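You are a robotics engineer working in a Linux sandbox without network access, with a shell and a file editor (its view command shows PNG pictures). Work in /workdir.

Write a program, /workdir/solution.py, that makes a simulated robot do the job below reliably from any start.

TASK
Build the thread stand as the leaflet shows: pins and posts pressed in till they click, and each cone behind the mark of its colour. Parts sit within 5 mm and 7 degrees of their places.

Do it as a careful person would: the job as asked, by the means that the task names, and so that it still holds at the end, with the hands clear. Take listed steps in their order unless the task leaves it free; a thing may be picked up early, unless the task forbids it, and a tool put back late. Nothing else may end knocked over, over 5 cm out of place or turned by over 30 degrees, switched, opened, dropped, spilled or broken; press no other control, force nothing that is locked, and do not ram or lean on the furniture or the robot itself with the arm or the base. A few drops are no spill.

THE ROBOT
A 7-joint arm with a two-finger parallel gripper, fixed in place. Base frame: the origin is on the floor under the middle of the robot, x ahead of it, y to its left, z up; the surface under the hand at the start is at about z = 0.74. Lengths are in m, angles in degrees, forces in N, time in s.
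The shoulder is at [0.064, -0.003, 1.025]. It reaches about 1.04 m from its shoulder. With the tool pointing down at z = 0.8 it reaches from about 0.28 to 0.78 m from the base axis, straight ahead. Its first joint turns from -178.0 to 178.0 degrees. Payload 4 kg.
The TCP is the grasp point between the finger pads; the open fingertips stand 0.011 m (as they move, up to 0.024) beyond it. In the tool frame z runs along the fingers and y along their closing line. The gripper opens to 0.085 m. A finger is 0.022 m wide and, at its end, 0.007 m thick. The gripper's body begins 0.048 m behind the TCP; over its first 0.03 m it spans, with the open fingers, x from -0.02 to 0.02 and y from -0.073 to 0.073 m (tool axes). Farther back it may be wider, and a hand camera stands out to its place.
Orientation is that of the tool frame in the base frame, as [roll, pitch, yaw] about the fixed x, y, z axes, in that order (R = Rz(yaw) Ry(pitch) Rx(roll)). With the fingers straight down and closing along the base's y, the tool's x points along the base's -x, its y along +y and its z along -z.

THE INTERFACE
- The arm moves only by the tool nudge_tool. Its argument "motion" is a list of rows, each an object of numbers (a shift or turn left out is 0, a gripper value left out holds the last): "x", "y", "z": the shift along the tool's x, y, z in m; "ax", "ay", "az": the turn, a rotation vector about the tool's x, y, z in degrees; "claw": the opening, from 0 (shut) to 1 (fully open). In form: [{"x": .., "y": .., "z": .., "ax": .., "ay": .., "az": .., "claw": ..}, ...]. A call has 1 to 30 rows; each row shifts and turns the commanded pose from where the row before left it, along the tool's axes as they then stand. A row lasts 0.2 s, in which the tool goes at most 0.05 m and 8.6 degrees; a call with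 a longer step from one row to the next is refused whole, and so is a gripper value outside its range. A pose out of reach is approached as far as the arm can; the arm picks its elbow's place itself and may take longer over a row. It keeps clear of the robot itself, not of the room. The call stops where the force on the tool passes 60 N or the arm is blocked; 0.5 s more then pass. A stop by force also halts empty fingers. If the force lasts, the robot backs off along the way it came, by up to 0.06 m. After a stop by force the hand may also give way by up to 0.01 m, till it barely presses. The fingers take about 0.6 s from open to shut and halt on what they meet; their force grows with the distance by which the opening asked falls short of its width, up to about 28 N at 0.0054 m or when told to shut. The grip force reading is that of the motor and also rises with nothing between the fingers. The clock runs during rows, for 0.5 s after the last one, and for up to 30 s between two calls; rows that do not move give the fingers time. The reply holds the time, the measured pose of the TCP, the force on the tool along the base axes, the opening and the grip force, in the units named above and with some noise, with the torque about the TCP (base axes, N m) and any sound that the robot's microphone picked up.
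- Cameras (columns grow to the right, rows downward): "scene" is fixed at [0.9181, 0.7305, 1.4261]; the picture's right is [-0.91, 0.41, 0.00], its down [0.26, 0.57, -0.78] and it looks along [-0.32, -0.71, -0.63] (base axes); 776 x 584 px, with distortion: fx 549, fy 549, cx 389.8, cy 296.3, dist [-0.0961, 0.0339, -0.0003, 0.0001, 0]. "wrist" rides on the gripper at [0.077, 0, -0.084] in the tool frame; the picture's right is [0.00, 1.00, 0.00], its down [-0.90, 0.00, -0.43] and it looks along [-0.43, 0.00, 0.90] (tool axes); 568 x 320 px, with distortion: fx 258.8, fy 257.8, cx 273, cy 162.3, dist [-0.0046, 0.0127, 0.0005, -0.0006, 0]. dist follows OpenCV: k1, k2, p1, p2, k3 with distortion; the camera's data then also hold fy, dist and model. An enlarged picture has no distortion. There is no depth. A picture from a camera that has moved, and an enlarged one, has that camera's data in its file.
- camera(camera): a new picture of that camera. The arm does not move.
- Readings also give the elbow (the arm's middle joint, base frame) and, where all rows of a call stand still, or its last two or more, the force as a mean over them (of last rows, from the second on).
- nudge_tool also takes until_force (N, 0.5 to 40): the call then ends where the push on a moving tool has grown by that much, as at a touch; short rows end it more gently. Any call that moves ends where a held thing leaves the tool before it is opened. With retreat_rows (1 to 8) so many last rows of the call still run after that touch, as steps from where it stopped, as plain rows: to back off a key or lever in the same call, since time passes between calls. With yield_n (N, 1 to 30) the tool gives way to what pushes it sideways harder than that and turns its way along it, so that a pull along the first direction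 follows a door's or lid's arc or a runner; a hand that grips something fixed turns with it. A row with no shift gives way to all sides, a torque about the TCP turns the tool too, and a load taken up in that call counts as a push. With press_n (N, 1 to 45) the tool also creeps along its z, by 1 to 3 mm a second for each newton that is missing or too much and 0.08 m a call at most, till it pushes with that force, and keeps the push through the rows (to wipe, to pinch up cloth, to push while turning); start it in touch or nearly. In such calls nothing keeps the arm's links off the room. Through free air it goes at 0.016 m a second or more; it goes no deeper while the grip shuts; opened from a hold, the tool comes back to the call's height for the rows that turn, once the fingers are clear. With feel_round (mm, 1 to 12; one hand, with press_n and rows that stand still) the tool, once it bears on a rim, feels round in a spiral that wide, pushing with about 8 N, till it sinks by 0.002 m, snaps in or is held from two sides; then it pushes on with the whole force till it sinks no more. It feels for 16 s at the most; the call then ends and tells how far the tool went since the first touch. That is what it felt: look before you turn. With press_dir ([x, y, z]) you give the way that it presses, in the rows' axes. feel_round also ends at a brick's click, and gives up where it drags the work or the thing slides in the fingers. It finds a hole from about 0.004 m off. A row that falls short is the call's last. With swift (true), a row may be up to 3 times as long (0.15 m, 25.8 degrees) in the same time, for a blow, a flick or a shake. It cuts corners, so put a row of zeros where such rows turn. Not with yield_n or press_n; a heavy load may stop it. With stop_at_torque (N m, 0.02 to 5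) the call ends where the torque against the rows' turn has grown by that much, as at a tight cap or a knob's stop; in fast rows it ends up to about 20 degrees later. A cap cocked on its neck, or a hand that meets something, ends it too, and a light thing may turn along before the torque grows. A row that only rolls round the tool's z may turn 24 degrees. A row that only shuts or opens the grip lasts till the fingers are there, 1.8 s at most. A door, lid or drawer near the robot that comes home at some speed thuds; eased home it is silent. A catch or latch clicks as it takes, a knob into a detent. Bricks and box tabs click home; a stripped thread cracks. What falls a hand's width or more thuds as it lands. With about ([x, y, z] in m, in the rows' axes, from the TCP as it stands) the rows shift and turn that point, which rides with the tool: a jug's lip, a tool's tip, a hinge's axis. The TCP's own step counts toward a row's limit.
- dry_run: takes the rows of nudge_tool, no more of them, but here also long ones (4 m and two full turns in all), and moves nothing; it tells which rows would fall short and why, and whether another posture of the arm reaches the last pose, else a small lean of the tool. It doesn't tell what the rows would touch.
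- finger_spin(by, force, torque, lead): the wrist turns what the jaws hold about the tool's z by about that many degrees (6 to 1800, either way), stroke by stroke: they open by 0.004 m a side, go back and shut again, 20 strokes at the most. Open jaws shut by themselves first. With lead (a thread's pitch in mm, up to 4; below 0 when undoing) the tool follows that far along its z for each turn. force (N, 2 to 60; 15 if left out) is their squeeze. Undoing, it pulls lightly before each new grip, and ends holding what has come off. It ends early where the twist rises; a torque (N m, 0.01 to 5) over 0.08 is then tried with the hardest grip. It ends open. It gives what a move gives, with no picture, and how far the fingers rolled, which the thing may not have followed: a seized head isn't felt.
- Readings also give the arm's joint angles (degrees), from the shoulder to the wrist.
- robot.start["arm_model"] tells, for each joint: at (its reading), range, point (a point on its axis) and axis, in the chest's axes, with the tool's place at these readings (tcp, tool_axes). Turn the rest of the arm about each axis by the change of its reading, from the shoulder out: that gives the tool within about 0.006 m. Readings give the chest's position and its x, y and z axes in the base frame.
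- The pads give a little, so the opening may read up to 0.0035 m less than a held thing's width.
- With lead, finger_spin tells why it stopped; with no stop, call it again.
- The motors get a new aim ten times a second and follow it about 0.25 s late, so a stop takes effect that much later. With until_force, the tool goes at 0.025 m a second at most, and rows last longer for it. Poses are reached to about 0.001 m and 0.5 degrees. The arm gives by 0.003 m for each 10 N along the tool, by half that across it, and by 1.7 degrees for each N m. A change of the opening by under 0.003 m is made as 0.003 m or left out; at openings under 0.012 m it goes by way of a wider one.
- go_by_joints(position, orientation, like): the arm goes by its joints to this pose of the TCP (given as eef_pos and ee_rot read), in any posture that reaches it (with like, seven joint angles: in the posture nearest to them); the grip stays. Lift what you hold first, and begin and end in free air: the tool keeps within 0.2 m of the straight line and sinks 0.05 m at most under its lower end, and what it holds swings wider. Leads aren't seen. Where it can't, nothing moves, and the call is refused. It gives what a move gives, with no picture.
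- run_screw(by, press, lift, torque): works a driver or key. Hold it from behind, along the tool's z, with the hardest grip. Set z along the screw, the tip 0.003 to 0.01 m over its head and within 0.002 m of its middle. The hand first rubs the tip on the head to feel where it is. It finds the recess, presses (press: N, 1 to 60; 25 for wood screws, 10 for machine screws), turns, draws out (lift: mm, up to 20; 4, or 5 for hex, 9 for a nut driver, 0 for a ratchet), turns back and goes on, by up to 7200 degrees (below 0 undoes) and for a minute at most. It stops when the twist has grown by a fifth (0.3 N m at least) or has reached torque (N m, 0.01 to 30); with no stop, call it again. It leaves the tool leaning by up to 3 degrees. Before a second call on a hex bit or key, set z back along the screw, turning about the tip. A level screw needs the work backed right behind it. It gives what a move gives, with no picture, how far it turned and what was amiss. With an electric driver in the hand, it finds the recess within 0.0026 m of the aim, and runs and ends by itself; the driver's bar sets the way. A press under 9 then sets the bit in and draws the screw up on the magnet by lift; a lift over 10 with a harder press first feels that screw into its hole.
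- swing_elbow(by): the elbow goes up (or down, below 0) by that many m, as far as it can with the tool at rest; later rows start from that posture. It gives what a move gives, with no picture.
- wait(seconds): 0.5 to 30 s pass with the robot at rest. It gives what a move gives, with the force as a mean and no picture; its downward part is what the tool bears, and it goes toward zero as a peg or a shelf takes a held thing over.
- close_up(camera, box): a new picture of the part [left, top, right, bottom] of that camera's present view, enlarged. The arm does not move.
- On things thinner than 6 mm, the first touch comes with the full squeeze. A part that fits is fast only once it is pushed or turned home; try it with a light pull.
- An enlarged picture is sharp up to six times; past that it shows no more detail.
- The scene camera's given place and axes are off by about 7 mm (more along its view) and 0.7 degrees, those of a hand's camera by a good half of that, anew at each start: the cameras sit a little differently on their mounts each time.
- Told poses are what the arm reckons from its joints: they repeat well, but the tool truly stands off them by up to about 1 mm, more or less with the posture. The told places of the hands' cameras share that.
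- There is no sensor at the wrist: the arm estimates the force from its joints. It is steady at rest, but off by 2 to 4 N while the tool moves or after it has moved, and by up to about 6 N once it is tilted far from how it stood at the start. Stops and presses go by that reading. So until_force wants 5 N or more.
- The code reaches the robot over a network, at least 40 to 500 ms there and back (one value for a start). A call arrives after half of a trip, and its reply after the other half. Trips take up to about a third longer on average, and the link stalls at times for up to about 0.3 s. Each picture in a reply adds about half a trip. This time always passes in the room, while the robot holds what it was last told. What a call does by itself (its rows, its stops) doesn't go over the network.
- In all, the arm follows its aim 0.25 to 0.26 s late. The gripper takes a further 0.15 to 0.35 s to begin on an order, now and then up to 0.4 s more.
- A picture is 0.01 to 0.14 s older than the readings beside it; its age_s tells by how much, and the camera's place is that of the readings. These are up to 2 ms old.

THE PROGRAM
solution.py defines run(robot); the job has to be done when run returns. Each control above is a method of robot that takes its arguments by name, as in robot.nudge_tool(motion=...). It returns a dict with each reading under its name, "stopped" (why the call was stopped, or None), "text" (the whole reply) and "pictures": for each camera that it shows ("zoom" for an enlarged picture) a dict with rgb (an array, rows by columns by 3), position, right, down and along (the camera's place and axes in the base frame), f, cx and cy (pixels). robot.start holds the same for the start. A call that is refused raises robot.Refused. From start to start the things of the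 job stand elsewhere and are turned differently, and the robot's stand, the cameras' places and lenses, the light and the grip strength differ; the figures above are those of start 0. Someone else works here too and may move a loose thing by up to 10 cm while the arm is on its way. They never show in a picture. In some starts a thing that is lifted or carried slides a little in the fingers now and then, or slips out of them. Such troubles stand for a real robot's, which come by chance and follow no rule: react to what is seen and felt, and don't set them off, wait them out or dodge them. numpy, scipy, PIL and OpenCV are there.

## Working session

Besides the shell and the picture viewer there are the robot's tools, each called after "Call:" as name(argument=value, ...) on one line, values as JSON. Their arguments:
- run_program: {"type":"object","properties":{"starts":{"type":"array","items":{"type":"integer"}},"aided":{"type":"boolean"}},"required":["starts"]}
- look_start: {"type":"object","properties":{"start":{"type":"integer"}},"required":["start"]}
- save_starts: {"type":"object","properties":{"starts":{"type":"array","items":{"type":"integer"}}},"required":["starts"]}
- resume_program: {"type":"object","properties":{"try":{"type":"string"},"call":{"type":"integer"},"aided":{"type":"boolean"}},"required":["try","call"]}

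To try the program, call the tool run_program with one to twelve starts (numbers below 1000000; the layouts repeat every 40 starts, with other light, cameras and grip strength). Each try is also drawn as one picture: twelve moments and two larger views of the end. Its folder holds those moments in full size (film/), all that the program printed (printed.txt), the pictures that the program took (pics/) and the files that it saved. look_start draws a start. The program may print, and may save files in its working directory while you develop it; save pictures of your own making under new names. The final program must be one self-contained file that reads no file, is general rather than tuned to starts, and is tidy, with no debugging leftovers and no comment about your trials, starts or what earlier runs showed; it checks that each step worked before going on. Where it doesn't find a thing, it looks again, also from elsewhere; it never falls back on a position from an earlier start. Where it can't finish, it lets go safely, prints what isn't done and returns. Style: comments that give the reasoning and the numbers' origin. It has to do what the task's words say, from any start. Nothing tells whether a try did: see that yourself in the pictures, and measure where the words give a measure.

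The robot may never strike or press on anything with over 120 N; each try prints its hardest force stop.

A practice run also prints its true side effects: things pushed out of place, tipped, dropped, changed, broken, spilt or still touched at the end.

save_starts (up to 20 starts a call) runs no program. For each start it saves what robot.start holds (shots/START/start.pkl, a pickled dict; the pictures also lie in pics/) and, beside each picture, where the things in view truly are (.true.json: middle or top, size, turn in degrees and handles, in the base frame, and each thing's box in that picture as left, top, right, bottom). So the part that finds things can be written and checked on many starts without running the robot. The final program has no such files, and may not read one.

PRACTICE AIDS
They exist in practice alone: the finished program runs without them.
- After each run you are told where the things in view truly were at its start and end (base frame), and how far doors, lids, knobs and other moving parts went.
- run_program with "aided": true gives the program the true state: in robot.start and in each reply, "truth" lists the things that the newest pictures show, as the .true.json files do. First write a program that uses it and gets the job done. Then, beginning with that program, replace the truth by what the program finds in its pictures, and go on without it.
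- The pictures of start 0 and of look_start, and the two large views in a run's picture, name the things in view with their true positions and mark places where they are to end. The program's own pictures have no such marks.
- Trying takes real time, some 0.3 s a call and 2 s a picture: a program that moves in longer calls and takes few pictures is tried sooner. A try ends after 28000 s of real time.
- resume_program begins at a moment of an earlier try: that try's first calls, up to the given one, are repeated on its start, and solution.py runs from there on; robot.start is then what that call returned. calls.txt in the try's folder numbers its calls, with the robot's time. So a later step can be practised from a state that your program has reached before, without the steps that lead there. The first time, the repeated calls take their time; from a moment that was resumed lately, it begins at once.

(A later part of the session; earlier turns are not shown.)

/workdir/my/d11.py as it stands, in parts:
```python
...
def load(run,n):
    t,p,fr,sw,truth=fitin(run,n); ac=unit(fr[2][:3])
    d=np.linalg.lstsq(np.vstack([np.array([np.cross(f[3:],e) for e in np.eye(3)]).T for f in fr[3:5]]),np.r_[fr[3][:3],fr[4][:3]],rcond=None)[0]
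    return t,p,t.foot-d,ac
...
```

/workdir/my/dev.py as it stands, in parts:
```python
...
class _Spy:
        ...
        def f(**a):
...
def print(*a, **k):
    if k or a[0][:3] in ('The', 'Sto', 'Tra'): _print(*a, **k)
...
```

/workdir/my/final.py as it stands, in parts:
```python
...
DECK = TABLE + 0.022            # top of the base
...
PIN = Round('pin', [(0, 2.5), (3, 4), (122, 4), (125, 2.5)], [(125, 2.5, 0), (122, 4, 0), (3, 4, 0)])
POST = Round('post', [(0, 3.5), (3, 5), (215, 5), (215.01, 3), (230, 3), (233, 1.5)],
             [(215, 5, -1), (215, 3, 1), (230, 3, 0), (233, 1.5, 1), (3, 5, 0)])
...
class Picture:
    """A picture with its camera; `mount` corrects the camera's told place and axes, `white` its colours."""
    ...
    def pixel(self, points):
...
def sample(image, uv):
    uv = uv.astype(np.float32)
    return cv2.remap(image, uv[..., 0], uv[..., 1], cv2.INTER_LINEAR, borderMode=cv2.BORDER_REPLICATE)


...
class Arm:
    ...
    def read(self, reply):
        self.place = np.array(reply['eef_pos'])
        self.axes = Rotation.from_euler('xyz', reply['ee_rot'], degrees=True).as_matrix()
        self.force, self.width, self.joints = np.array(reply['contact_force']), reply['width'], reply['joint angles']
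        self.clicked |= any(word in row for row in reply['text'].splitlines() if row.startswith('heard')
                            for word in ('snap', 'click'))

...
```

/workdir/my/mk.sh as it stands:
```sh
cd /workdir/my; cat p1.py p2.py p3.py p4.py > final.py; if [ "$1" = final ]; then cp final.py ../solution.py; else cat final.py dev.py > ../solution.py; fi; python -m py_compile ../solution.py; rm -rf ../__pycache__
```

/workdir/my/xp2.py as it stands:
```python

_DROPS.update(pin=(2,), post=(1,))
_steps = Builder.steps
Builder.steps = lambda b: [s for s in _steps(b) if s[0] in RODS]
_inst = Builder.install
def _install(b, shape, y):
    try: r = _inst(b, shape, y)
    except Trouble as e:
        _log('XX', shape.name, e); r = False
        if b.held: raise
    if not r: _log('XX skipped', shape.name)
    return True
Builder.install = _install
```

```bash
cd /workdir/my; sh mk.sh; cat xp2.py >> ../solution.py; python smoke.py; tail -5 ../solution.py; ls /workdir/runs | tail -5
```

```text
Stopped, because the base was not found. Not in place: everything.
        _log('XX', shape.name, e); r = False
        if b.held: raise
    if not r: _log('XX skipped', shape.name)
    return True
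Builder.install = _install
030_start1
030_start2
030_start3
030_start5
031_start2
```

Call:
run_program(starts=[2,3,5,7], aided=true)

```text
start 2: the program ran to its end; ended at 452 s after 305 calls; force stops 0; side effects: none; picture: runs/032_start2/film.png
truly, at the start (base frame, m): thread stand base middle [0.75, -0.01, 0.751], turned 90.0 degrees; felted saucer middle [0.75, -0.225, 0.753], turned 90.0 degrees; cone holder middle [0.75, 0.247, 0.768], turned 90.0 degrees; red overlocker cone middle [0.66, 0.327, 0.803], turned 90.0 degrees; felted saucer middle [0.66, -0.225, 0.753], turned 90.0 degrees; cone holder middle [0.66, 0.247, 0.768], turned 90.0 degrees; yellow overlocker cone middle [0.57, 0.327, 0.803], turned 90.0 degrees; felted saucer middle [0.57, -0.225, 0.753], turned 90.0 degrees; cone holder middle [0.57, 0.247, 0.768], turned 90.0 degrees; blue overlocker cone middle [0.75, 0.327, 0.803], turned 90.0 degrees; thread guide middle [0.66, -0.365, 0.761], turned 180.0 degrees; spool pin middle [0.75, 0.187, 0.81], turned 90.0 degrees; spool pin middle [0.66, 0.187, 0.81], turned 90.0 degrees; spool pin middle [0.57, 0.187, 0.81], turned 90.0 degrees; tall post middle [0.69, -0.305, 0.864], turned 90.0 degrees; tall post middle [0.59, -0.305, 0.864], turned 90.0 degrees
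truly, at the end (base frame, m): thread stand base middle [0.69, -0.01, 0.751], turned 90.0 degrees; felted saucer middle [0.75, -0.225, 0.753], turned 90.0 degrees; cone holder middle [0.75, 0.247, 0.768], turned 90.0 degrees; red overlocker cone middle [0.66, 0.327, 0.803], turned 90.0 degrees; felted saucer middle [0.66, -0.225, 0.753], turned 90.0 degrees; cone holder middle [0.66, 0.247, 0.768], turned 90.0 degrees; yellow overlocker cone middle [0.57, 0.327, 0.803], turned 90.0 degrees; felted saucer middle [0.57, -0.225, 0.753], turned 90.0 degrees; cone holder middle [0.57, 0.247, 0.768], turned 90.0 degrees; blue overlocker cone middle [0.75, 0.327, 0.803], turned 90.0 degrees; thread guide middle [0.66, -0.365, 0.761], turned 180.0 degrees; spool pin middle [0.573, -0.021, 0.744], turned -14.0 degrees; spool pin middle [0.686, 0.068, 0.811], turned 75.0 degrees; spool pin middle [0.57, 0.187, 0.81], turned 90.0 degrees; tall post middle [0.69, -0.305, 0.864], turned 90.0 degrees; tall post middle [0.59, -0.305, 0.864], turned 90.0 degrees
Stopped, because the pin could not be put in place. Not in place: pin, pin, post, post.
The hand stays where it is, because it slipped out of the fingers.

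start 3: the program ran to its end; ended at 319 s after 196 calls; force stops 0; side effects: ts pin0 is still touched; picture: runs/032_start3/film.png
truly, at the start (base frame, m): thread stand base middle [0.75, -0.01, 0.751], turned 90.0 degrees; felted saucer middle [0.75, -0.225, 0.753], turned 90.0 degrees; cone holder middle [0.75, 0.247, 0.768], turned 90.0 degrees; red overlocker cone middle [0.66, 0.327, 0.803], turned 90.0 degrees; felted saucer middle [0.66, -0.225, 0.753], turned 90.0 degrees; cone holder middle [0.66, 0.247, 0.768], turned 90.0 degrees; yellow overlocker cone middle [0.57, 0.327, 0.803], turned 90.0 degrees; felted saucer middle [0.57, -0.225, 0.753], turned 90.0 degrees; cone holder middle [0.57, 0.247, 0.768], turned 90.0 degrees; blue overlocker cone middle [0.75, 0.327, 0.803], turned 90.0 degrees; thread guide middle [0.66, -0.365, 0.761], turned 180.0 degrees; spool pin middle [0.75, 0.187, 0.81], turned 90.0 degrees; spool pin middle [0.66, 0.187, 0.81], turned 90.0 degrees; spool pin middle [0.57, 0.187, 0.81], turned 90.0 degrees; tall post middle [0.69, -0.305, 0.864], turned 90.0 degrees; tall post middle [0.59, -0.305, 0.864], turned 90.0 degrees
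truly, at the end (base frame, m): thread stand base middle [0.689, -0.01, 0.751], turned 90.0 degrees; felted saucer middle [0.75, -0.225, 0.753], turned 90.0 degrees; cone holder middle [0.75, 0.247, 0.768], turned 90.0 degrees; red overlocker cone middle [0.66, 0.327, 0.803], turned 90.0 degrees; felted saucer middle [0.66, -0.225, 0.753], turned 90.0 degrees; cone holder middle [0.66, 0.247, 0.768], turned 90.0 degrees; yellow overlocker cone middle [0.57, 0.327, 0.803], turned 90.0 degrees; felted saucer middle [0.57, -0.225, 0.753], turned 90.0 degrees; cone holder middle [0.57, 0.247, 0.768], turned 90.0 degrees; blue overlocker cone middle [0.75, 0.327, 0.803], turned 90.0 degrees; thread guide middle [0.66, -0.365, 0.761], turned 180.0 degrees; spool pin middle [0.631, -0.017, 0.896], turned -87.0 degrees; spool pin middle [0.685, 0.068, 0.811], turned 75.0 degrees; spool pin middle [0.57, 0.187, 0.81], turned 90.0 degrees; tall post middle [0.69, -0.305, 0.864], turned 90.0 degrees; tall post middle [0.59, -0.305, 0.864], turned 90.0 degrees
Stopped, because the pin could not be put in place. Not in place: pin, pin, post, post.
The hand stays where it is, because the arm did not get there: it fell short.

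start 5: the program ran to its end; ended at 1577 s after 877 calls; force stops 0; side effects: none; picture: runs/032_start5/film.png
truly, at the start (base frame, m): thread stand base middle [0.75, -0.01, 0.751], turned 90.0 degrees; felted saucer middle [0.75, -0.225, 0.753], turned 90.0 degrees; cone holder middle [0.75, 0.247, 0.768], turned 90.0 degrees; red overlocker cone middle [0.66, 0.327, 0.803], turned 90.0 degrees; felted saucer middle [0.66, -0.225, 0.753], turned 90.0 degrees; cone holder middle [0.66, 0.247, 0.768], turned 90.0 degrees; yellow overlocker cone middle [0.57, 0.327, 0.803], turned 90.0 degrees; felted saucer middle [0.57, -0.225, 0.753], turned 90.0 degrees; cone holder middle [0.57, 0.247, 0.768], turned 90.0 degrees; blue overlocker cone middle [0.75, 0.327, 0.803], turned 90.0 degrees; thread guide middle [0.66, -0.365, 0.761], turned 180.0 degrees; spool pin middle [0.75, 0.187, 0.81], turned 90.0 degrees; spool pin middle [0.66, 0.187, 0.81], turned 90.0 degrees; spool pin middle [0.57, 0.187, 0.81], turned 90.0 degrees; tall post middle [0.69, -0.305, 0.864], turned 90.0 degrees; tall post middle [0.59, -0.305, 0.864], turned 90.0 degrees
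truly, at the end (base frame, m): thread stand base middle [0.688, -0.01, 0.751], turned 90.0 degrees; felted saucer middle [0.75, -0.225, 0.753], turned 90.0 degrees; cone holder middle [0.75, 0.247, 0.768], turned 90.0 degrees; red overlocker cone middle [0.66, 0.327, 0.803], turned 90.0 degrees; felted saucer middle [0.66, -0.225, 0.753], turned 90.0 degrees; cone holder middle [0.66, 0.247, 0.768], turned 90.0 degrees; yellow overlocker cone middle [0.57, 0.327, 0.803], turned 90.0 degrees; felted saucer middle [0.57, -0.225, 0.753], turned 90.0 degrees; cone holder middle [0.57, 0.247, 0.768], turned 90.0 degrees; blue overlocker cone middle [0.75, 0.327, 0.803], turned 90.0 degrees; thread guide middle [0.66, -0.365, 0.761], turned 180.0 degrees; spool pin middle [0.695, -0.077, 0.766], turned 144.0 degrees; spool pin middle [0.685, 0.068, 0.811], turned 75.0 degrees; spool pin middle [0.684, -0.01, 0.81], turned 75.0 degrees; tall post middle [0.69, -0.305, 0.864], turned 90.0 degrees; tall post middle [0.59, -0.305, 0.864], turned 90.0 degrees
Stopped, because the pin could not be put in place. Not in place: pin, post, post.

start 7: the program ran to its end; ended at 360 s after 257 calls; force stops 0; side effects: none; picture: runs/032_start7/film.png
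truly, at the start (base frame, m): thread stand base middle [0.75, -0.01, 0.751], turned 90.0 degrees; felted saucer middle [0.75, -0.225, 0.753], turned 90.0 degrees; cone holder middle [0.749, 0.254, 0.768], turned 92.0 degrees; red overlocker cone middle [0.656, 0.332, 0.803], turned 92.0 degrees; felted saucer middle [0.66, -0.225, 0.753], turned 90.0 degrees; cone holder middle [0.659, 0.252, 0.768], turned 92.0 degrees; yellow overlocker cone middle [0.566, 0.329, 0.803], turned 92.0 degrees; felted saucer middle [0.57, -0.225, 0.753], turned 90.0 degrees; cone holder middle [0.569, 0.249, 0.768], turned 92.0 degrees; blue overlocker cone middle [0.746, 0.334, 0.803], turned 92.0 degrees; thread guide middle [0.66, -0.365, 0.761], turned 180.0 degrees; spool pin middle [0.751, 0.194, 0.81], turned 92.0 degrees; spool pin middle [0.661, 0.192, 0.81], turned 92.0 degrees; spool pin middle [0.571, 0.189, 0.81], turned 92.0 degrees; tall post middle [0.69, -0.305, 0.864], turned 90.0 degrees; tall post middle [0.59, -0.305, 0.864], turned 90.0 degrees
truly, at the end (base frame, m): thread stand base middle [0.69, -0.01, 0.751], turned 90.0 degrees; felted saucer middle [0.75, -0.225, 0.753], turned 90.0 degrees; cone holder middle [0.836, 0.272, 0.76], turned 24.0 degrees; red overlocker cone middle [0.656, 0.331, 0.803], turned 92.0 degrees; felted saucer middle [0.66, -0.225, 0.753], turned 90.0 degrees; cone holder middle [0.659, 0.251, 0.768], turned 92.0 degrees; yellow overlocker cone middle [0.566, 0.328, 0.803], turned 92.0 degrees; felted saucer middle [0.57, -0.225, 0.753], turned 90.0 degrees; cone holder middle [0.569, 0.249, 0.768], turned 92.0 degrees; blue overlocker cone middle [0.746, 0.334, 0.803], turned 92.0 degrees; thread guide middle [0.66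, -0.365, 0.761], turned 180.0 degrees; spool pin middle [0.686, 0.068, 0.811], turned 76.0 degrees; spool pin middle [0.695, -0.064, 0.766], turned 22.0 degrees; spool pin middle [0.686, -0.088, 0.811], turned 76.0 degrees; tall post middle [0.686, 0.125, 0.865], turned 120.0 degrees; tall post middle [0.675, 0.165, 0.764], turned 163.0 degrees
The thread stand is built.
```

```bash
cd /workdir/my; for s in 2 3; do echo == $s; grep -av ' f[0-9]* \| survey ' /workdir/runs/032_start$s/log.txt | cut -c1-190 | sed -n 8,70p; done
```

```text
== 2
  115 c68 install pin 0.078 [-12.0, 37.0, -31.9, 90.0, 39.0, 37.8, -37.6] cpu 2.6
  127 c75 take True yaw 15 t0 15 w 0.0077 [0.7, 57.9, -38.1, 54.4, 37.3, 62.0, -18.1] cpu 0.8
  133 c78    . INJECTED: the held thing left the tool  [0.6674, -0.0101, 1.0031] F [0.7, 3.0, 0.8] w 0.0
  133 c78 !! insert it slipped out of the fingers [ 0.6674 -0.0101  1.0031] [-22.9, 38.0, -41.3, 71.6, 29.0, 64.6, -18.2]
  134 c79    ~moved spool pin [ 0.512 -0.023  0.744] tilt 90 tcp [ 0.6674 -0.0101  1.0031]
  149 c88  e41 examine pin False 0.00 0.00 1 [ 0.6305 -0.3584  0.748 ] lean 90 err [ 118.5 -335.4    4. ] tilt 90
  161 c94  e42 examine pin True 0.71 0.68 3 [ 0.5133 -0.0234  0.7466] lean 92 err [ 1.3 -0.4  2.6] tilt 90
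  161 c94 look_for pin [ 0.5133 -0.0234  0.7458] cpu 9.8
  178 c99    . touch  [0.516, 0.0047, 0.765] F [-0.9, 0.3, 2.5] w 0.0224
  182 c103  h45 held pin q 0.35 [-0.1  1.1  0.1] twist 0.0 ~slid err [-2.2 -0.9  1.8] tilt 90
  182 c103 take True yaw -106 t0 -45 w 0.0080 [27.5, 55.4, 9.8, 83.7, 27.4, 70.9, -141.6] cpu 1.3
  189 c108  h48 held pin q 0.45 [-0.  -1.3 -0. ] twist 0.0 ~slid err [ 0.8 -2.  -1. ] tilt 177
  196 c111    . touch  [0.6658, -0.0299, 0.853] F [0.7, 2.1, 0.1] w 0.0077
  197 c112    . touch  [0.6661, -0.0299, 0.853] F [0.4, 1.7, -0.1] w 0.0077
  199 c114  h49 held pin q 0.70 [  0.2   1.3 -10. ] twist 6.1 ~slid err [-0.5  1.9 -9.6] tilt 177
  199 c114 gauge 0.0 ~slid [ 0.0443 -0.0001  0.0844] cpu 0.7
  205 c118    . touch  [0.6853, -0.0292, 0.8546] F [-0.2, 1.9, 0.1] w 0.0077
  207 c120  h50 held pin q 0.76 [ 0.  -0.3  0.1] twist 0.0  err [-0.5  1.2 -0.6] tilt 172
  214 c125    . touch  [0.6853, -0.029, 0.8544] F [0.4, 1.7, -0.1] w 0.0077
  216 c127  h51 held pin q 0.68 [-0.   0.8  0. ] twist 0.1  err [-0.8  0.2 -0.1] tilt 171
  223 c132    . touch  [0.6877, -0.0305, 0.8543] F [0.6, 1.0, 1.2] w 0.0077
  225 c134  h52 held pin q 0.53 [-0.1  0.2 -0.1] twist 0.1  err [-0.4  0.3 -0.9] tilt 170
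  232 c139    . touch  [0.6857, -0.0264, 0.854] F [-0.2, 1.3, -1.0] w 0.0077
  233 c141  h53 held pin q 0.48 [ -0.7   0.4 -10.8] twist 0.1 ~slid err [ -1.1   0.6 -11.7] tilt 170
  240 c144    . touch  [0.6685, -0.0288, 0.8542] F [1.1, 1.5, 1.4] w 0.0077
  242 c145    . touch  [0.6684, -0.0288, 0.8541] F [1.1, 1.2, 0.9] w 0.008
  244 c147  h54 held pin q 0.41 [-0.  -0.1 -0.2] twist 0.1 ~slid err [ -0.6   0.9 -12. ] tilt 169
  244 c147 gauge 0.0 ~slid [0.0444 0.0012 0.0827] cpu 0.7
  251 c152    . touch  [0.6844, -0.0282, 0.8536] F [0.3, 0.5, -0.3] w 0.008
  252 c154  h55 held pin q 0.39 [-0.  0. -0.] twist 0.0 ~slid err [-1.4  0.6  0.4] tilt 168
  260 c159    . touch  [0.686, -0.0305, 0.8535] F [-1.4, 1.0, -1.4] w 0.008
  262 c161  h56 held pin q 0.42 [ -0.3   0.4 -17.1] twist 0.1 ~slid err [ -0.9   0.8 -16.6] tilt 168
  269 c166    . touch  [0.6905, -0.0272, 0.8532] F [0.8, 1.1, -0.2] w 0.008
  270 c168  h57 held pin q 0.46 [-0.   0.6  0. ] twist 0.0 ~slid err [-0.9  1.1 -0.3] tilt 167
  277 c173    . touch  [0.6902, -0.0247, 0.8526] F [0.3, 1.2, -1.0] w 0.008
  279 c175  h58 held pin q 0.31 [-0.   0.2  0. ] twist 0.0 ~slid err [-1.2  1.6  0.3] tilt 165
  286 c180    . touch  [0.6874, -0.0234, 0.8523] F [1.8, 1.6, -1.6] w 0.008
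  288 c182  h59 held pin q 0.40 [-0.   0.6 -0. ] twist 0.0 ~slid err [-2.   1.5  0.2] tilt 164
  293 c185    . touch  [0.6844, -0.0252, 0.8517] F [0.0, 1.2, 0.6] w 0.008
  295 c187  h60 held pin q 0.33 [-0.   0.7 -0. ] twist 0.0 ~slid err [-1.9  2.6 -0.8] tilt 163
  301 c190    . touch  [0.6686, -0.0284, 0.8511] F [-0.5, 2.3, -0.1] w 0.008
  302 c191    . touch  [0.6685, -0.0289, 0.8506] F [0.1, 2.9, -1.6] w 0.008
  304 c193  h61 held pin q 0.31 [-0.   0.6 -0.1] twist 0.0 ~slid err [-1.2  2.9 -0.8] tilt 160
  304 c193 gauge 0.0 ~slid [0.0422 0.0018 0.0799] cpu 0.7
  311 c198    . touch  [0.6831, -0.0271, 0.85] F [0.8, 2.3, -1.0] w 0.008
  313 c200  h62 held pin q 0.39 [ 0.1 -1.3  0. ] twist 0.0 ~slid err [0.3 4.2 2.7] tilt 159
  320 c205    . touch  [0.6837, -0.0306, 0.8494] F [0.6, 1.6, -1.3] w 0.008
  321 c207  h63 held pin q 0.32 [-0.   0.3  0. ] twist 0.0 ~slid err [-1.4  3.7  1.8] tilt 158
  328 c212    . touch  [0.6869, -0.0323, 0.8482] F [1.7, 1.3, -1.6] w 0.008
  330 c214  h64 held pin q 0.34 [-0.   0.1 -0. ] twist 0.0 ~slid err [-1.7  4.7  1.9] tilt 156
  336 c217    . touch  [0.6695, -0.0278, 0.8478] F [0.6, 0.3, -1.4] w 0.008
  337 c218    . touch  [0.6693, -0.0278, 0.8473] F [0.1, 0.4, -2.7] w 0.008
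  339 c220  h65 held pin q 0.27 [-0.  -0.2 -0. ] twist 0.0 ~slid err [-0.8  5.5  1.4] tilt 154
  339 c220 gauge 0.0 ~slid [0.0401 0.0018 0.0773] cpu 0.6
  347 c225    . touch  [0.6903, -0.031, 0.8464] F [0.1, 1.5, -1.5] w 0.008
  348 c227  h66 held pin q 0.32 [-0.1 -0.4  0. ] twist 0.0 ~slid err [-1.3  6.1  5.3] tilt 152
  348 c227 !! insert it does not find its way in [ 0.69   -0.0308  0.863 ] [-26.1, 64.6, -18.3, 47.4, -21.3, 81.8, -68.2]
  352 c232  h69 held pin q 0.36 [-0.  -0.9 -0. ] twist 0.0 ~slid err [-0.7  6.5  4.5] tilt 152
  359 c235    . touch  [0.6687, -0.027, 0.8447] F [-0.2, 1.6, -0.8] w 0.0077
  360 c236    . touch  [0.6691, -0.0275, 0.8443] F [0.4, 2.6, -0.1] w 0.0077
  362 c238  h70 held pin q 0.57 [-0.  -0.9  0. ] twist 0.0  err [-0.8  6.9  4.3] tilt 149
  362 c238 gauge 0.0 ~slid [0.0382 0.0009 0.075 ] cpu 0.8
  370 c244    . touch  [0.6863, -0.0277, 0.8429] F [0.3, 1.2, -0.7] w 0.0077
== 3
  118 c76 install pin 0.078 [-12.4, 37.1, -32.7, 90.1, 40.0, 38.3, -38.3] cpu 2.4
  130 c83 take True yaw 15 t0 15 w 0.0076 [0.7, 57.7, -37.6, 54.6, 36.6, 61.6, -18.2] cpu 0.8
  138 c87    . INJECTED: the held thing left the tool  [0.6671, -0.0103, 0.9336] F [0.6, -2.2, 0.5] w 0.0
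  138 c87 !! insert it slipped out of the fingers [ 0.6671 -0.0103  0.9336] [-22.0, 40.6, -37.6, 79.8, 31.4, 53.6, -21.4]
  161 c106  e47 examine pin True 0.58 0.56 3 [0.5727 0.1688 0.7468] lean 90 err [  2.7 -18.2 -63.2] tilt 0
  161 c106 look_for pin [0.5727 0.1688 0.744 ] cpu 9.4
  174 c111    . touch  [0.5198, 0.1694, 0.7719] F [0.9, -0.9, 1.0] w 0.0223
  174 c111 !! take the fingers met something on the way down [0.5198 0.1694 0.7719] [-1.3, 50.5, -35.6, 96.0, 38.4, 46.5, -51.8]
  197 c125  e58 examine pin True 0.88 0.88 3 [ 0.7002 -0.0711  0.7644] lean 90 err [ 0.2 -0.1 -1.6] tilt 90
  197 c125 look_for pin [ 0.7002 -0.0711  0.7662] cpu 10.7
  214 c133  h61 held pin q 0.75 [-0.1  0.6  0. ] twist 0.0  err [-1.  -1.4 -0.2] tilt 90
  214 c133 take True yaw -64 t0 -44 w 0.0076 [34.7, 60.7, 42.2, 83.6, 14.7, 33.2, -89.9] cpu 1.2
  221 c138  h64 held pin q 0.72 [ 0.   0.3 -0. ] twist 0.0  err [-1.3 -0.9 -1.9] tilt 179
  228 c141    . touch  [0.6636, -0.0312, 0.8182] F [0.7, -0.6, 4.6] w 0.0076
  229 c142    . touch  [0.6637, -0.0313, 0.8182] F [-0.3, -0.1, 3.4] w 0.0076
  230 c144  h65 held pin q 0.71 [-0.   0.2 -0. ] twist 0.0  err [-1.7 -0.4 -1.5] tilt 179
  230 c144 gauge 0.0 ~slid [0.0249 0.0012 0.0543] cpu 0.6
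  239 c150    . touch  [0.6813, -0.0318, 0.8038] F [1.5, 0.2, 3.3] w 0.0076
  254 c161    . touch  [0.664, -0.0325, 0.8122] F [0.2, -1.7, 3.5] w 0.0076
  256 c162    . touch  [0.6639, -0.0326, 0.8122] F [0.1, -1.4, 3.6] w 0.0076
  257 c164  h66 held pin q 0.62 [ 0.8 -0.1  2.4] twist 0.3  err [-1.6  0.5 -3.6] tilt 179
  257 c164 gauge 0.0 ~slid [0.0199 0.001  0.0507] cpu 0.7
  257 c164 !! insert it does not click [ 0.6637 -0.0323  0.8426] [-25.8, 58.8, -4.8, 66.2, -41.2, 72.2, -58.0]
  265 c167  h67 held pin q 0.64 [0.  0.2 0. ] twist 0.0  err [-1.9 -0.5  0.3] tilt 89
  269 c168    . touch  [0.585, -0.0217, 0.7646] F [0.2, -0.4, 1.6] w 0.0076
  272 c171 put_down (array([ 0.5778, -0.0118,  0.744 ]), 90, -60, [54.1, 59.4, 50.5, 107.9, 11.8, 19.8, -95.1]) cpu 1.1
  290 c179    . touch  [0.5835, -0.0204, 0.7653] F [1.3, 0.1, 4.8] w 0.0216
  295 c183  h70 held pin q 0.62 [  0.8   0.2 -12.3] twist 0.3 ~slid err [ -1.8   2.  -12. ] tilt 90
  295 c183 take True yaw 121 t0 -45 w 0.0076 [-8.5, 70.7, 27.6, 50.7, 131.2, -104.6, -25.1] cpu 1.4
  306 c186 !! insert the arm did not get there: it fell short [ 0.651  -0.0273  0.8755] [12.3, 75.4, 89.5, 53.2, 92.0, -117.5, -175.5]
  309 c188 !! insert the arm did not get there: it fell short [ 0.6485 -0.0272  0.8634] [13.0, 72.3, 80.7, 57.2, 99.4, -110.8, -172.7]
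  312 c190 !! insert the arm did not get there: it fell short [ 0.6472 -0.0275  0.9022] [12.5, 71.7, 87.2, 54.7, 95.3, -117.1, -175.7]
  314 c192 !! insert the arm did not get there: it fell short [ 0.6434 -0.0275  0.8896] [13.0, 68.9, 79.2, 58.2, 102.2, -110.9, -172.7]
  316 c194 !! insert the arm did not get there: it fell short [ 0.6421 -0.0282  0.9282] [12.7, 68.5, 86.0, 55.5, 97.9, -117.3, -175.3]
  318 c195 !! install the pin could not be put in place [ 0.6404 -0.0285  0.9418] [12.7, 67.2, 86.2, 55.4, 98.4, -117.8, -174.8]
  318 c195 XX pin the pin could not be put in place
```

```bash
cd /workdir/my; cat d8.py; python d8.py 3 032_start2:45 032_start2:48 032_start2:49 032_start2:50 032_start2:53 032_start3:64; for s in 7; do echo == $s; grep -av ' f[0-9]* \| survey ' /workdir/runs/032_start$s/log.txt | cut -c1-170 | sed -n 9,70p; done
```

```text
import sys,cv2
from dd import tile
import numpy as np
ims=[cv2.imread('/workdir/runs/%s/f/%s.jpg'%tuple(a.split(':'))) for a in sys.argv[2:]]
n=int(sys.argv[1]); ims+=[0*ims[0]]*(-len(ims)%n)
cv2.imwrite('a.png',np.vstack([np.hstack(ims[i:i+n]) for i in range(0,len(ims),n)]))
== 7
  119 c78 take True yaw 15 t0 15 w 0.0076 [-2.5, 47.1, -38.3, 78.0, 37.8, 51.0, -28.4] cpu 0.8
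  125 c81    . INJECTED: the held thing left the tool  [0.669, -0.0121, 1.0068] F [-0.8, -0.1, -0.4] w 0.0
  125 c81 !! insert it slipped out of the fingers [ 0.669  -0.0121  1.0068] [-23.3, 37.8, -41.9, 71.6, 29.8, 64.6, -18.4]
  132 c87 !! take it is no longer where it was [ 0.6865 -0.0119  0.9085] [-21.3, 44.8, -37.7, 77.2, 33.9, 52.8, -21.7]
  137 c93 !! take it is no longer where it was [ 0.6865 -0.0127  0.9083] [-21.6, 45.3, -38.2, 76.4, 33.8, 53.8, -21.3]
  143 c99 !! take it is no longer where it was [ 0.6857 -0.0124  0.9076] [-20.6, 44.8, -36.8, 76.9, 33.4, 53.2, -21.4]
  148 c105 !! take it is no longer where it was [ 0.6866 -0.0125  0.9085] [-21.4, 45.1, -38.1, 76.7, 34.2, 53.6, -22.0]
  154 c111 !! take it is no longer where it was [ 0.6859 -0.0111  0.9086] [-21.0, 44.9, -37.4, 76.8, 33.3, 53.3, -21.0]
  160 c117 !! take it is no longer where it was [ 0.686 -0.012  0.908] [-21.3, 44.9, -37.8, 77.1, 33.9, 53.0, -21.7]
  166 c123 !! take it is no longer where it was [ 0.6867 -0.0122  0.908 ] [-21.4, 45.4, -38.3, 76.5, 34.3, 53.9, -22.0]
  169 c125 !! install the pin could not be put in place [ 0.6873 -0.0126  0.9496] [-21.5, 43.0, -39.4, 72.7, 32.0, 59.3, -19.7]
  169 c125 XX pin the pin could not be put in place
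  169 c125 XX skipped pin
  181 c133 take True yaw 15 t0 15 w 0.0076 [-4.3, 38.3, -39.5, 96.7, 39.7, 42.9, -37.9] cpu 0.8
  186 c139  h63 held pin q 0.82 [-0.5  1.5 -0.2] twist 0.1  err [-1.2 -1.9 -0.5] tilt 0
  195 c145    . touch  [0.6856, -0.0895, 0.8523] F [0.6, -0.7, -0.9] w 0.0076
  200 c150    .  ['heard: snap'] [0.6854, -0.0895, 0.8477] F [-0.2, -0.2, 9.8] w 0.0076
  201 c151 insert -0.078 yaw 0 err [-0.5 -2.8 -0.8] tilt 0 cpu 1.4
  206 c156 install pin -0.078 [-33.6, 38.9, -38.0, 89.2, 33.9, 36.7, -16.3] cpu 2.4
  221 c165 take True yaw -30 t0 20 w 0.0099 [-50.3, 34.4, -34.2, 79.9, 26.2, 52.2, -18.6] cpu 0.9
  227 c168    ~moved cone holder [0.836 0.272 0.76 ] tilt 0 tcp [ 0.5889 -0.3076  1.0172]
  227 c168    . INJECTED: the held thing left the tool  [0.6594, 0.0877, 1.0159] F [-0.4, -0.3, -0.3] w 0.0
  227 c168 !! insert it slipped out of the fingers [0.6594 0.0877 1.0159] [-12.5, 34.2, -40.7, 76.9, 34.0, 60.1, -35.4]
  259 c193  e90 examine post True 0.61 0.58 3 [0.6736 0.1548 0.7564] lean 97 err [ -1.4 -10.2  -7.6] tilt 96
  259 c193 look_for post [0.6736 0.1548 0.7576] cpu 13.4
  277 c200 !! take the hand cannot get at it [0.674  0.1546 0.8272] [-3.7, 55.2, -25.8, 66.3, 10.7, 56.8, -116.9]
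  300 c212 take True yaw -30 t0 20 w 0.0099 [-40.8, 47.3, -37.3, 57.4, 34.5, 64.0, -22.5] cpu 0.8
  308 c218  h100 held post q 0.71 [0.2 1.3 0.1] twist 0.4  err [ 0.6 -2.6  0. ] tilt 0
  317 c224    . touch  [0.6865, 0.124, 0.9523] F [0.0, -0.2, 0.3] w 0.0099
  321 c228    .  ['heard: snap'] [0.6858, 0.1237, 0.9509] F [-2.0, -0.9, 11.5] w 0.0099
  322 c229 insert 0.135 yaw 0 err [-0.1 -2.6 -0.2] tilt 0 cpu 1.8
  328 c234 install post 0.135 [-10.1, 34.2, -43.1, 76.8, 39.1, 57.6, -39.2] cpu 19.0
  356 c256  e125 examine post True 0.63 0.57 3 [0.6747 0.159  0.7553] lean 97 err [-0.3 -6.  -8.7] tilt 96
  356 c256 look_for post [0.6747 0.159  0.7569] cpu 13.8
  356 c256 install post -0.135 [-5.9, 28.8, -42.2, 78.9, 36.0, 60.1, -42.2] cpu 13.9
  356 c256 XX skipped post
```

View /workdir/my/a.png

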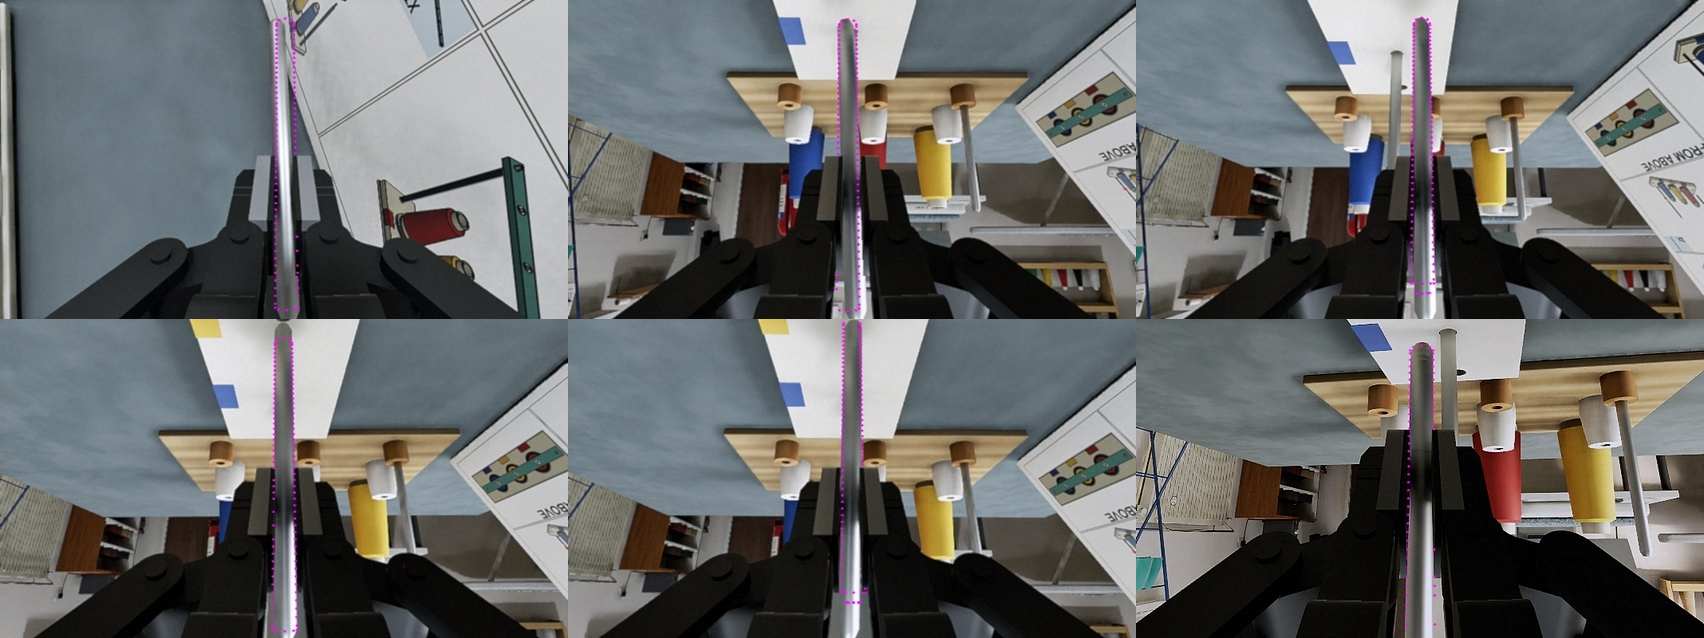

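```bash
cd /workdir/my; grep -a 'is_seated' /workdir/runs/032_start7/log.txt | cut -c1-170 | head -5;  echo == 5; grep -av ' f[0-9]* \| survey \|  \. touch\| held ' /workdir/runs/032_start5/log.txt | cut -c1-150 | sed -n 6,60p
```

```text
  107 c70  f31 is_seated pin q 0.85 [0.6857 0.0655 0.7486] d [-0.5 -0.   0.6] lean 0.2 err [-0.5 -2.4  0.1] tilt 0
  130 c85  f36 is_seated pin q 0.61 [ 0.6864 -0.0124  0.7486] d [ 8.4 -1.9  0.3] lean 3.8 err [-4.5 50.6 44.9] tilt 90
  135 c91  f39 is_seated pin q 0.56 [ 0.6864 -0.0124  0.7485] d [ 8.1 -1.9  0.2] lean 3.7 err [-4.6 50.7 44.9] tilt 90
  141 c97  f42 is_seated pin q 0.53 [ 0.6862 -0.0124  0.7471] d [ 1.3 -2.7 -0.9] lean 1.3 err [-8.1 50.3 43.6] tilt 90
  146 c103  f45 is_seated pin q 0.55 [ 0.6864 -0.0124  0.7489] d [ 8.3 -1.8  0.6] lean 3.8 err [-4.6 50.7 45.2] tilt 90
== 5
  135 c75 install pin 0.078 [-11.6, 36.9, -31.6, 89.8, 38.6, 38.2, -37.7] cpu 2.6
  150 c82 take True yaw 15 t0 15 w 0.0075 [1.3, 57.7, -37.4, 54.1, 36.7, 62.2, -18.3] cpu 0.7
  157 c86 !! insert it slipped out of the fingers [ 0.6671 -0.0096  0.936 ] [-22.6, 41.2, -39.2, 79.0, 32.5, 55.0, -21.9]
  178 c100  e48 examine pin False 0.00 0.00 1 [ 0.616  -0.3578  0.748 ] lean 90 err [ -52.  -346.8  -77. ] tilt 0
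  181 c102  e49 examine pin False 0.00 0.00 1 [ 0.7465 -0.3578  0.748 ] lean 90 err [  78.5 -346.8  -77. ] tilt 0
  183 c104  e50 examine pin False 0.00 0.00 1 [ 0.691  -0.3578  0.748 ] lean 90 err [  23.  -346.8  -77. ] tilt 0
  194 c111  e54 examine pin False 0.15 0.07 1 [0.6811 0.032  0.7515] lean 89 err [ -3.9 -36.  -59.5] tilt 0
  210 c117  e55 examine pin False 0.32 0.32 3 [ 0.5988 -0.6456  0.7519] lean 92 err [ -69.2 -634.6  -73.1] tilt 0
  217 c119  e56 examine pin False 0.28 0.28 1 [ 0.7126 -0.6413  0.7512] lean 88 err [  44.6 -630.3  -73.8] tilt 0
  237 c127  e64 examine pin False 0.16 0.16 1 [ 0.6742 -0.0425  0.7496] lean 90 err [  6.2 -31.5 -75.4] tilt 0
  240 c129  e65 examine pin False 0.05 0.10 1 [0.6657 0.0015 0.7475] lean 90 err [ -2.3  12.5 -77.5] tilt 0
  248 c131  e66 examine pin False 0.14 0.16 1 [0.5736 0.6045 0.7498] lean 89 err [  3.6 417.5 -60.2] tilt 0
  282 c148 look_for pin None cpu 30.5
  300 c155 take True yaw 15 t0 15 w 0.0075 [8.4, 33.3, -19.0, 97.0, 20.4, 37.9, -22.8] cpu 0.8
  324 c172    .  ['heard: snap'] [0.6848, -0.01, 0.8495] F [-2.5, 1.3, 9.5] w 0.0075
  325 c173 insert 0.0 yaw -0 err [-0.6  0.7 -0.5] tilt 1 cpu 1.4
  332 c178 install pin 0.0 [-11.5, 33.5, -16.0, 91.3, 16.3, 32.4, -12.0] cpu 34.1
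  348 c189  e104 examine pin False 0.00 0.00 1 [ 0.5738 -0.3578  0.748 ] lean 90 err [-126.2 -284.8  -18. ] tilt 90
  350 c191  e105 examine pin False 0.00 0.00 1 [ 0.6383 -0.3578  0.748 ] lean 90 err [ -61.7 -284.8  -18. ] tilt 90
  352 c193  e106 examine pin False 0.00 0.00 1 [ 0.6968 -0.3578  0.748 ] lean 90 err [  -3.2 -284.8  -18. ] tilt 90
  374 c204  e111 examine pin True 0.92 0.91 3 [ 0.6995 -0.0723  0.7665] lean 90 err [-0.5  0.7  0.5] tilt 90
  374 c204 look_for pin [ 0.6995 -0.0723  0.7661] cpu 15.8
  394 c212 take False yaw -63 t0 90 w 0.0075 [-4.5, 59.1, 9.8, 51.9, -9.1, 69.5, -50.0] cpu 1.5
  411 c220 put_down (array([ 0.5776, -0.009 ,  0.7442]), 90, -45, [0.9, 45.3, 6.0, 86.5, -5.5, 48.4, -38.1]) cpu 1.2
  429 c226    . stopped in row 15: the arm was blocked (upper arm on something outside); the commanded pos  [0.5775, -0.0096, 0.772] F [-1.0, 1.2, -3.
  429 c226 !! take the fingers met something on the way down [ 0.5775 -0.0096  0.772 ] [-27.3, 83.3, -54.0, 40.3, 23.1, 102.0, 130.0]
  453 c240  e130 examine pin False 0.00 0.00 1 [ 0.5742 -0.3577  0.748 ] lean 90 err [  -2.8 -348.7    4. ] tilt 90
  455 c242  e131 examine pin False 0.00 0.00 1 [ 0.6387 -0.3585  0.748 ] lean 90 err [  61.7 -349.5    4. ] tilt 90
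  468 c248  e132 examine pin True 0.00 0.57 3 [ 0.5758 -0.0109  0.7474] lean 88 err [-1.2 -1.9  3.4] tilt 90
  468 c248 look_for pin [ 0.5758 -0.0109  0.7456] cpu 10.2
  495 c260 take True yaw 136 t0 -45 w 0.0075 [-26.9, 81.8, -54.8, 37.2, 23.7, 106.3, 131.0] cpu 1.3
  524 c272 gauge -0.078 ~slid [0.0337 0.0002 0.0703] cpu 0.7
  556 c293 gauge -0.078 ~slid [0.0328 0.0005 0.0694] cpu 0.7
  588 c313 gauge -0.078 ~slid [0.0344 0.0005 0.0645] cpu 0.6
  609 c326 gauge -0.078 ~slid [ 0.0338 -0.0007  0.0621] cpu 0.8
  641 c346 gauge -0.078 ~slid [0.0214 0.0001 0.049 ] cpu 0.7
  663 c359 gauge -0.078 ~slid [0.0122 0.0003 0.0392] cpu 0.6
  702 c385 gauge -0.078 ~slid [ 0.0041 -0.001   0.0306] cpu 0.5
  702 c385 !! insert it does not click [ 0.6539 -0.1013  0.8173] [-36.2, 52.1, -10.4, 89.6, -53.8, 44.1, -57.9]
  711 c387 !! put_down the arm did not get there: it fell short [ 0.6002 -0.0413  0.8151] [52.4, 59.5, 52.9, 107.2, 9.2, 18.5, -91.0]
  715 c389 !! put_down the arm did not get there: it fell short [ 0.5948 -0.0427  0.8406] [52.5, 55.6, 53.3, 106.5, 10.3, 22.9, -88.0]
  727 c396    ~moved spool pin [ 0.598 -0.047  0.744] tilt 90 tcp [ 0.595  -0.0404  0.7644]
  728 c397 put_down (array([ 0.5763, -0.0081,  0.7441]), 90, -60, [52.1, 60.4, 51.6, 107.0, 9.4, 18.6, -91.4]) cpu 0.8
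  748 c405    ~moved spool pin [0.573 0.034 0.744] tilt 90 tcp [ 0.5826 -0.0198  0.8261]
  748 c405 !! take the fingers met something on the way down [ 0.584  -0.0205  0.7722] [-8.6, 73.2, 28.2, 51.3, 129.3, -102.4, -24.7]
  750 c406    ~moved spool pin [0.585 0.04  0.744] tilt 90 tcp [ 0.584  -0.0205  0.7722]
  772 c420  e171 examine pin False 0.06 0.06 1 [ 0.5735 -0.3574  0.748 ] lean 90 err [-110.5 -347.4  -62. ] tilt 0
  775 c422  e172 examine pin False 0.00 0.00 1 [ 0.638  -0.3582  0.748 ] lean 90 err [ -46.  -348.2  -62. ] tilt 0
  777 c424  e173 examine pin False 0.15 0.14 1 [ 0.7489 -0.357   0.7479] lean 90 err [  64.9 -347.   -62.1] tilt 0
  796 c436  e178 examine pin False 0.33 0.00 3 [ 0.5965 -0.6461  0.7557] lean 91 err [ -87.5 -636.1  -54.3] tilt 0
  814 c442  e179 examine pin False 0.50 0.50 3 [0.583  0.0395 0.7488] lean 89 err [-3.  -1.5  4.8] tilt 90
  822 c444  e180 examine pin False 0.29 0.38 1 [ 0.7752 -0.6465  0.7499] lean 85 err [  91.2 -636.5  -60.1] tilt 0
  849 c456  e191 examine pin False 0.00 0.00 3 [0.5869 0.04   0.7295] lean 91 err [  0.9  -1.  -14.5] tilt 90
  864 c462  e192 examine pin False 0.00 3 [ 0.6128 -0.0014  0.7339] lean 89 err [ 26.8 -42.4 -10.1] tilt 90
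  878 c468  e193 examine pin False 0.00 0.00 3 [0.4887 0.1208 0.701 ] lean 89 err [-97.3  79.8 -43. ] tilt 90
```

```bash
cd /workdir/my; for k in pin post saucer holder cone guide; do echo $k $(cat /workdir/runs/02[2-9]_*/log.txt | grep -a " is_seated .*$k q" | sed 's/.* q \([0-9.]*\).*/\1/' | sort | awk '{a[NR]=$1} END{print NR, a[1],a[2],a[3],a[4],a[5],a[6],a[8], "| 10%",a[int(NR*.1)], "med",a[int(NR/2)]}'); done; python d8.py 3 032_start7:31 032_start7:36 032_start7:42
```

```text
pin 99 0.73 0.74 0.75 0.75 0.76 0.77 0.77 | 10% 0.78 med 0.84
post 58 0.71 0.73 0.73 0.74 0.74 0.75 0.80 | 10% 0.74 med 0.86
saucer 81 0.73 0.73 0.74 0.74 0.76 0.77 0.77 | 10% 0.77 med 0.84
holder 81 0.64 0.64 0.65 0.66 0.66 0.67 0.67 | 10% 0.67 med 0.75
cone 80 0.89 0.89 0.90 0.90 0.90 0.90 0.91 | 10% 0.91 med 0.96
guide 26 0.79 0.80 0.80 0.80 0.81 0.81 0.82 | 10% 0.80 med 0.84
```

View /workdir/my/a.png

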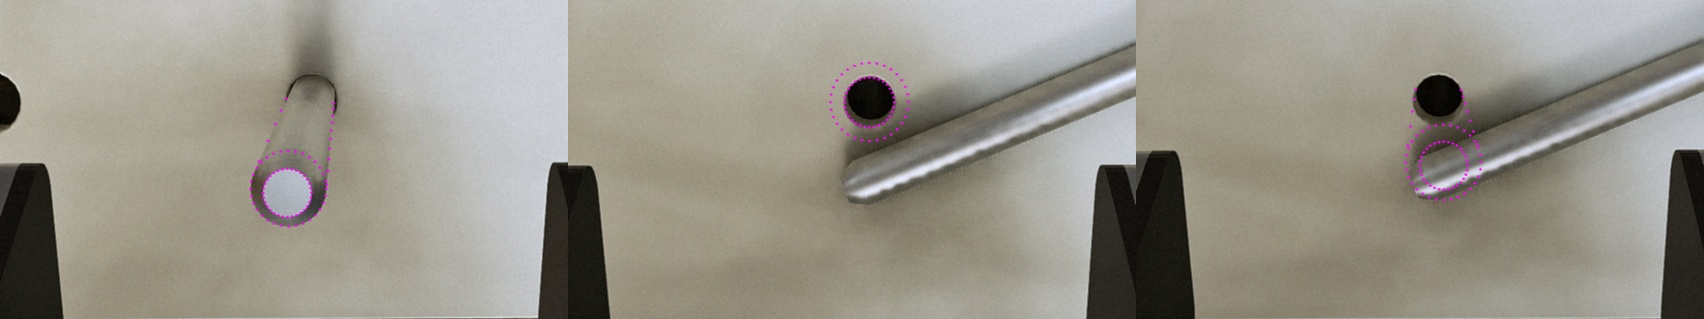

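```bash
cd /workdir/my; cat > d16.py <<'E'
from final import *
import glob,pickle,re,collections
SH={'pin':PIN,'post':POST}
R=collections.defaultdict(list)
for d in sorted(glob.glob('/workdir/runs/02[2-9]_*')+glob.glob('/workdir/runs/03*')):
    try: L=open(d+'/log.txt',errors='ignore').read()
    except: continue
    for n,k,q in re.findall(r' f(\d+) is_seated (pin|post) q ([\d.]+)',L):
        name,foot,axes,floor,fr,sw,P,tr,who=pickle.load(open(d+'/f/%s.pkl'%n,'rb'))
        p=Picture(*P[0][:3]); m=np.r_[foot[:2],DECK]
        pts=m+np.array([[0,0,0],[.002,0,0],[-.002,0,0],[0,.002,0],[0,-.002,0]])
        v=sample(p.log,p.pixel(pts[None])).mean()-np.median(p.log)
        v0=sample(p.log,p.pixel(m[None,None])).mean()-np.median(p.log)
        R[k,float(q)>0.68].append((round(float(v0),2),round(float(v),2),float(q)))
for k,v in R.items(): v.sort(); print(k,len(v),v[:4],v[-4:])
E
python d16.py
```

```text
('pin', True) 113 [(-0.49, -0.4, 0.89), (-0.47, -0.38, 0.86), (-0.45, -0.37, 0.86), (-0.45, -0.34, 0.85)] [(0.03, 0.03, 0.84), (0.04, 0.02, 0.89), (0.06, 0.0, 0.9), (0.07, 0.02, 0.89)]
('post', True) 63 [(-0.17, -0.17, 0.74), (-0.15, -0.17, 0.82), (-0.15, -0.1, 0.85), (-0.11, -0.11, 0.74)] [(0.28, 0.22, 0.86), (0.3, 0.28, 0.89), (0.34, 0.28, 0.85), (0.37, 0.29, 0.91)]
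('pin', False) 11 [(-2.15, -2.17, 0.55), (-2.13, -2.18, 0.59), (-2.12, -2.05, 0.56), (-2.1, -2.06, 0.55)] [(-1.8, -1.95, 0.46), (-1.64, -1.79, 0.47), (-1.31, -1.39, 0.38), (-0.0, -0.02, 0.45)]
('post', False) 2 [(0.12, 0.08, 0.34), (0.19, 0.13, 0.3)] [(0.12, 0.08, 0.34), (0.19, 0.13, 0.3)]
```

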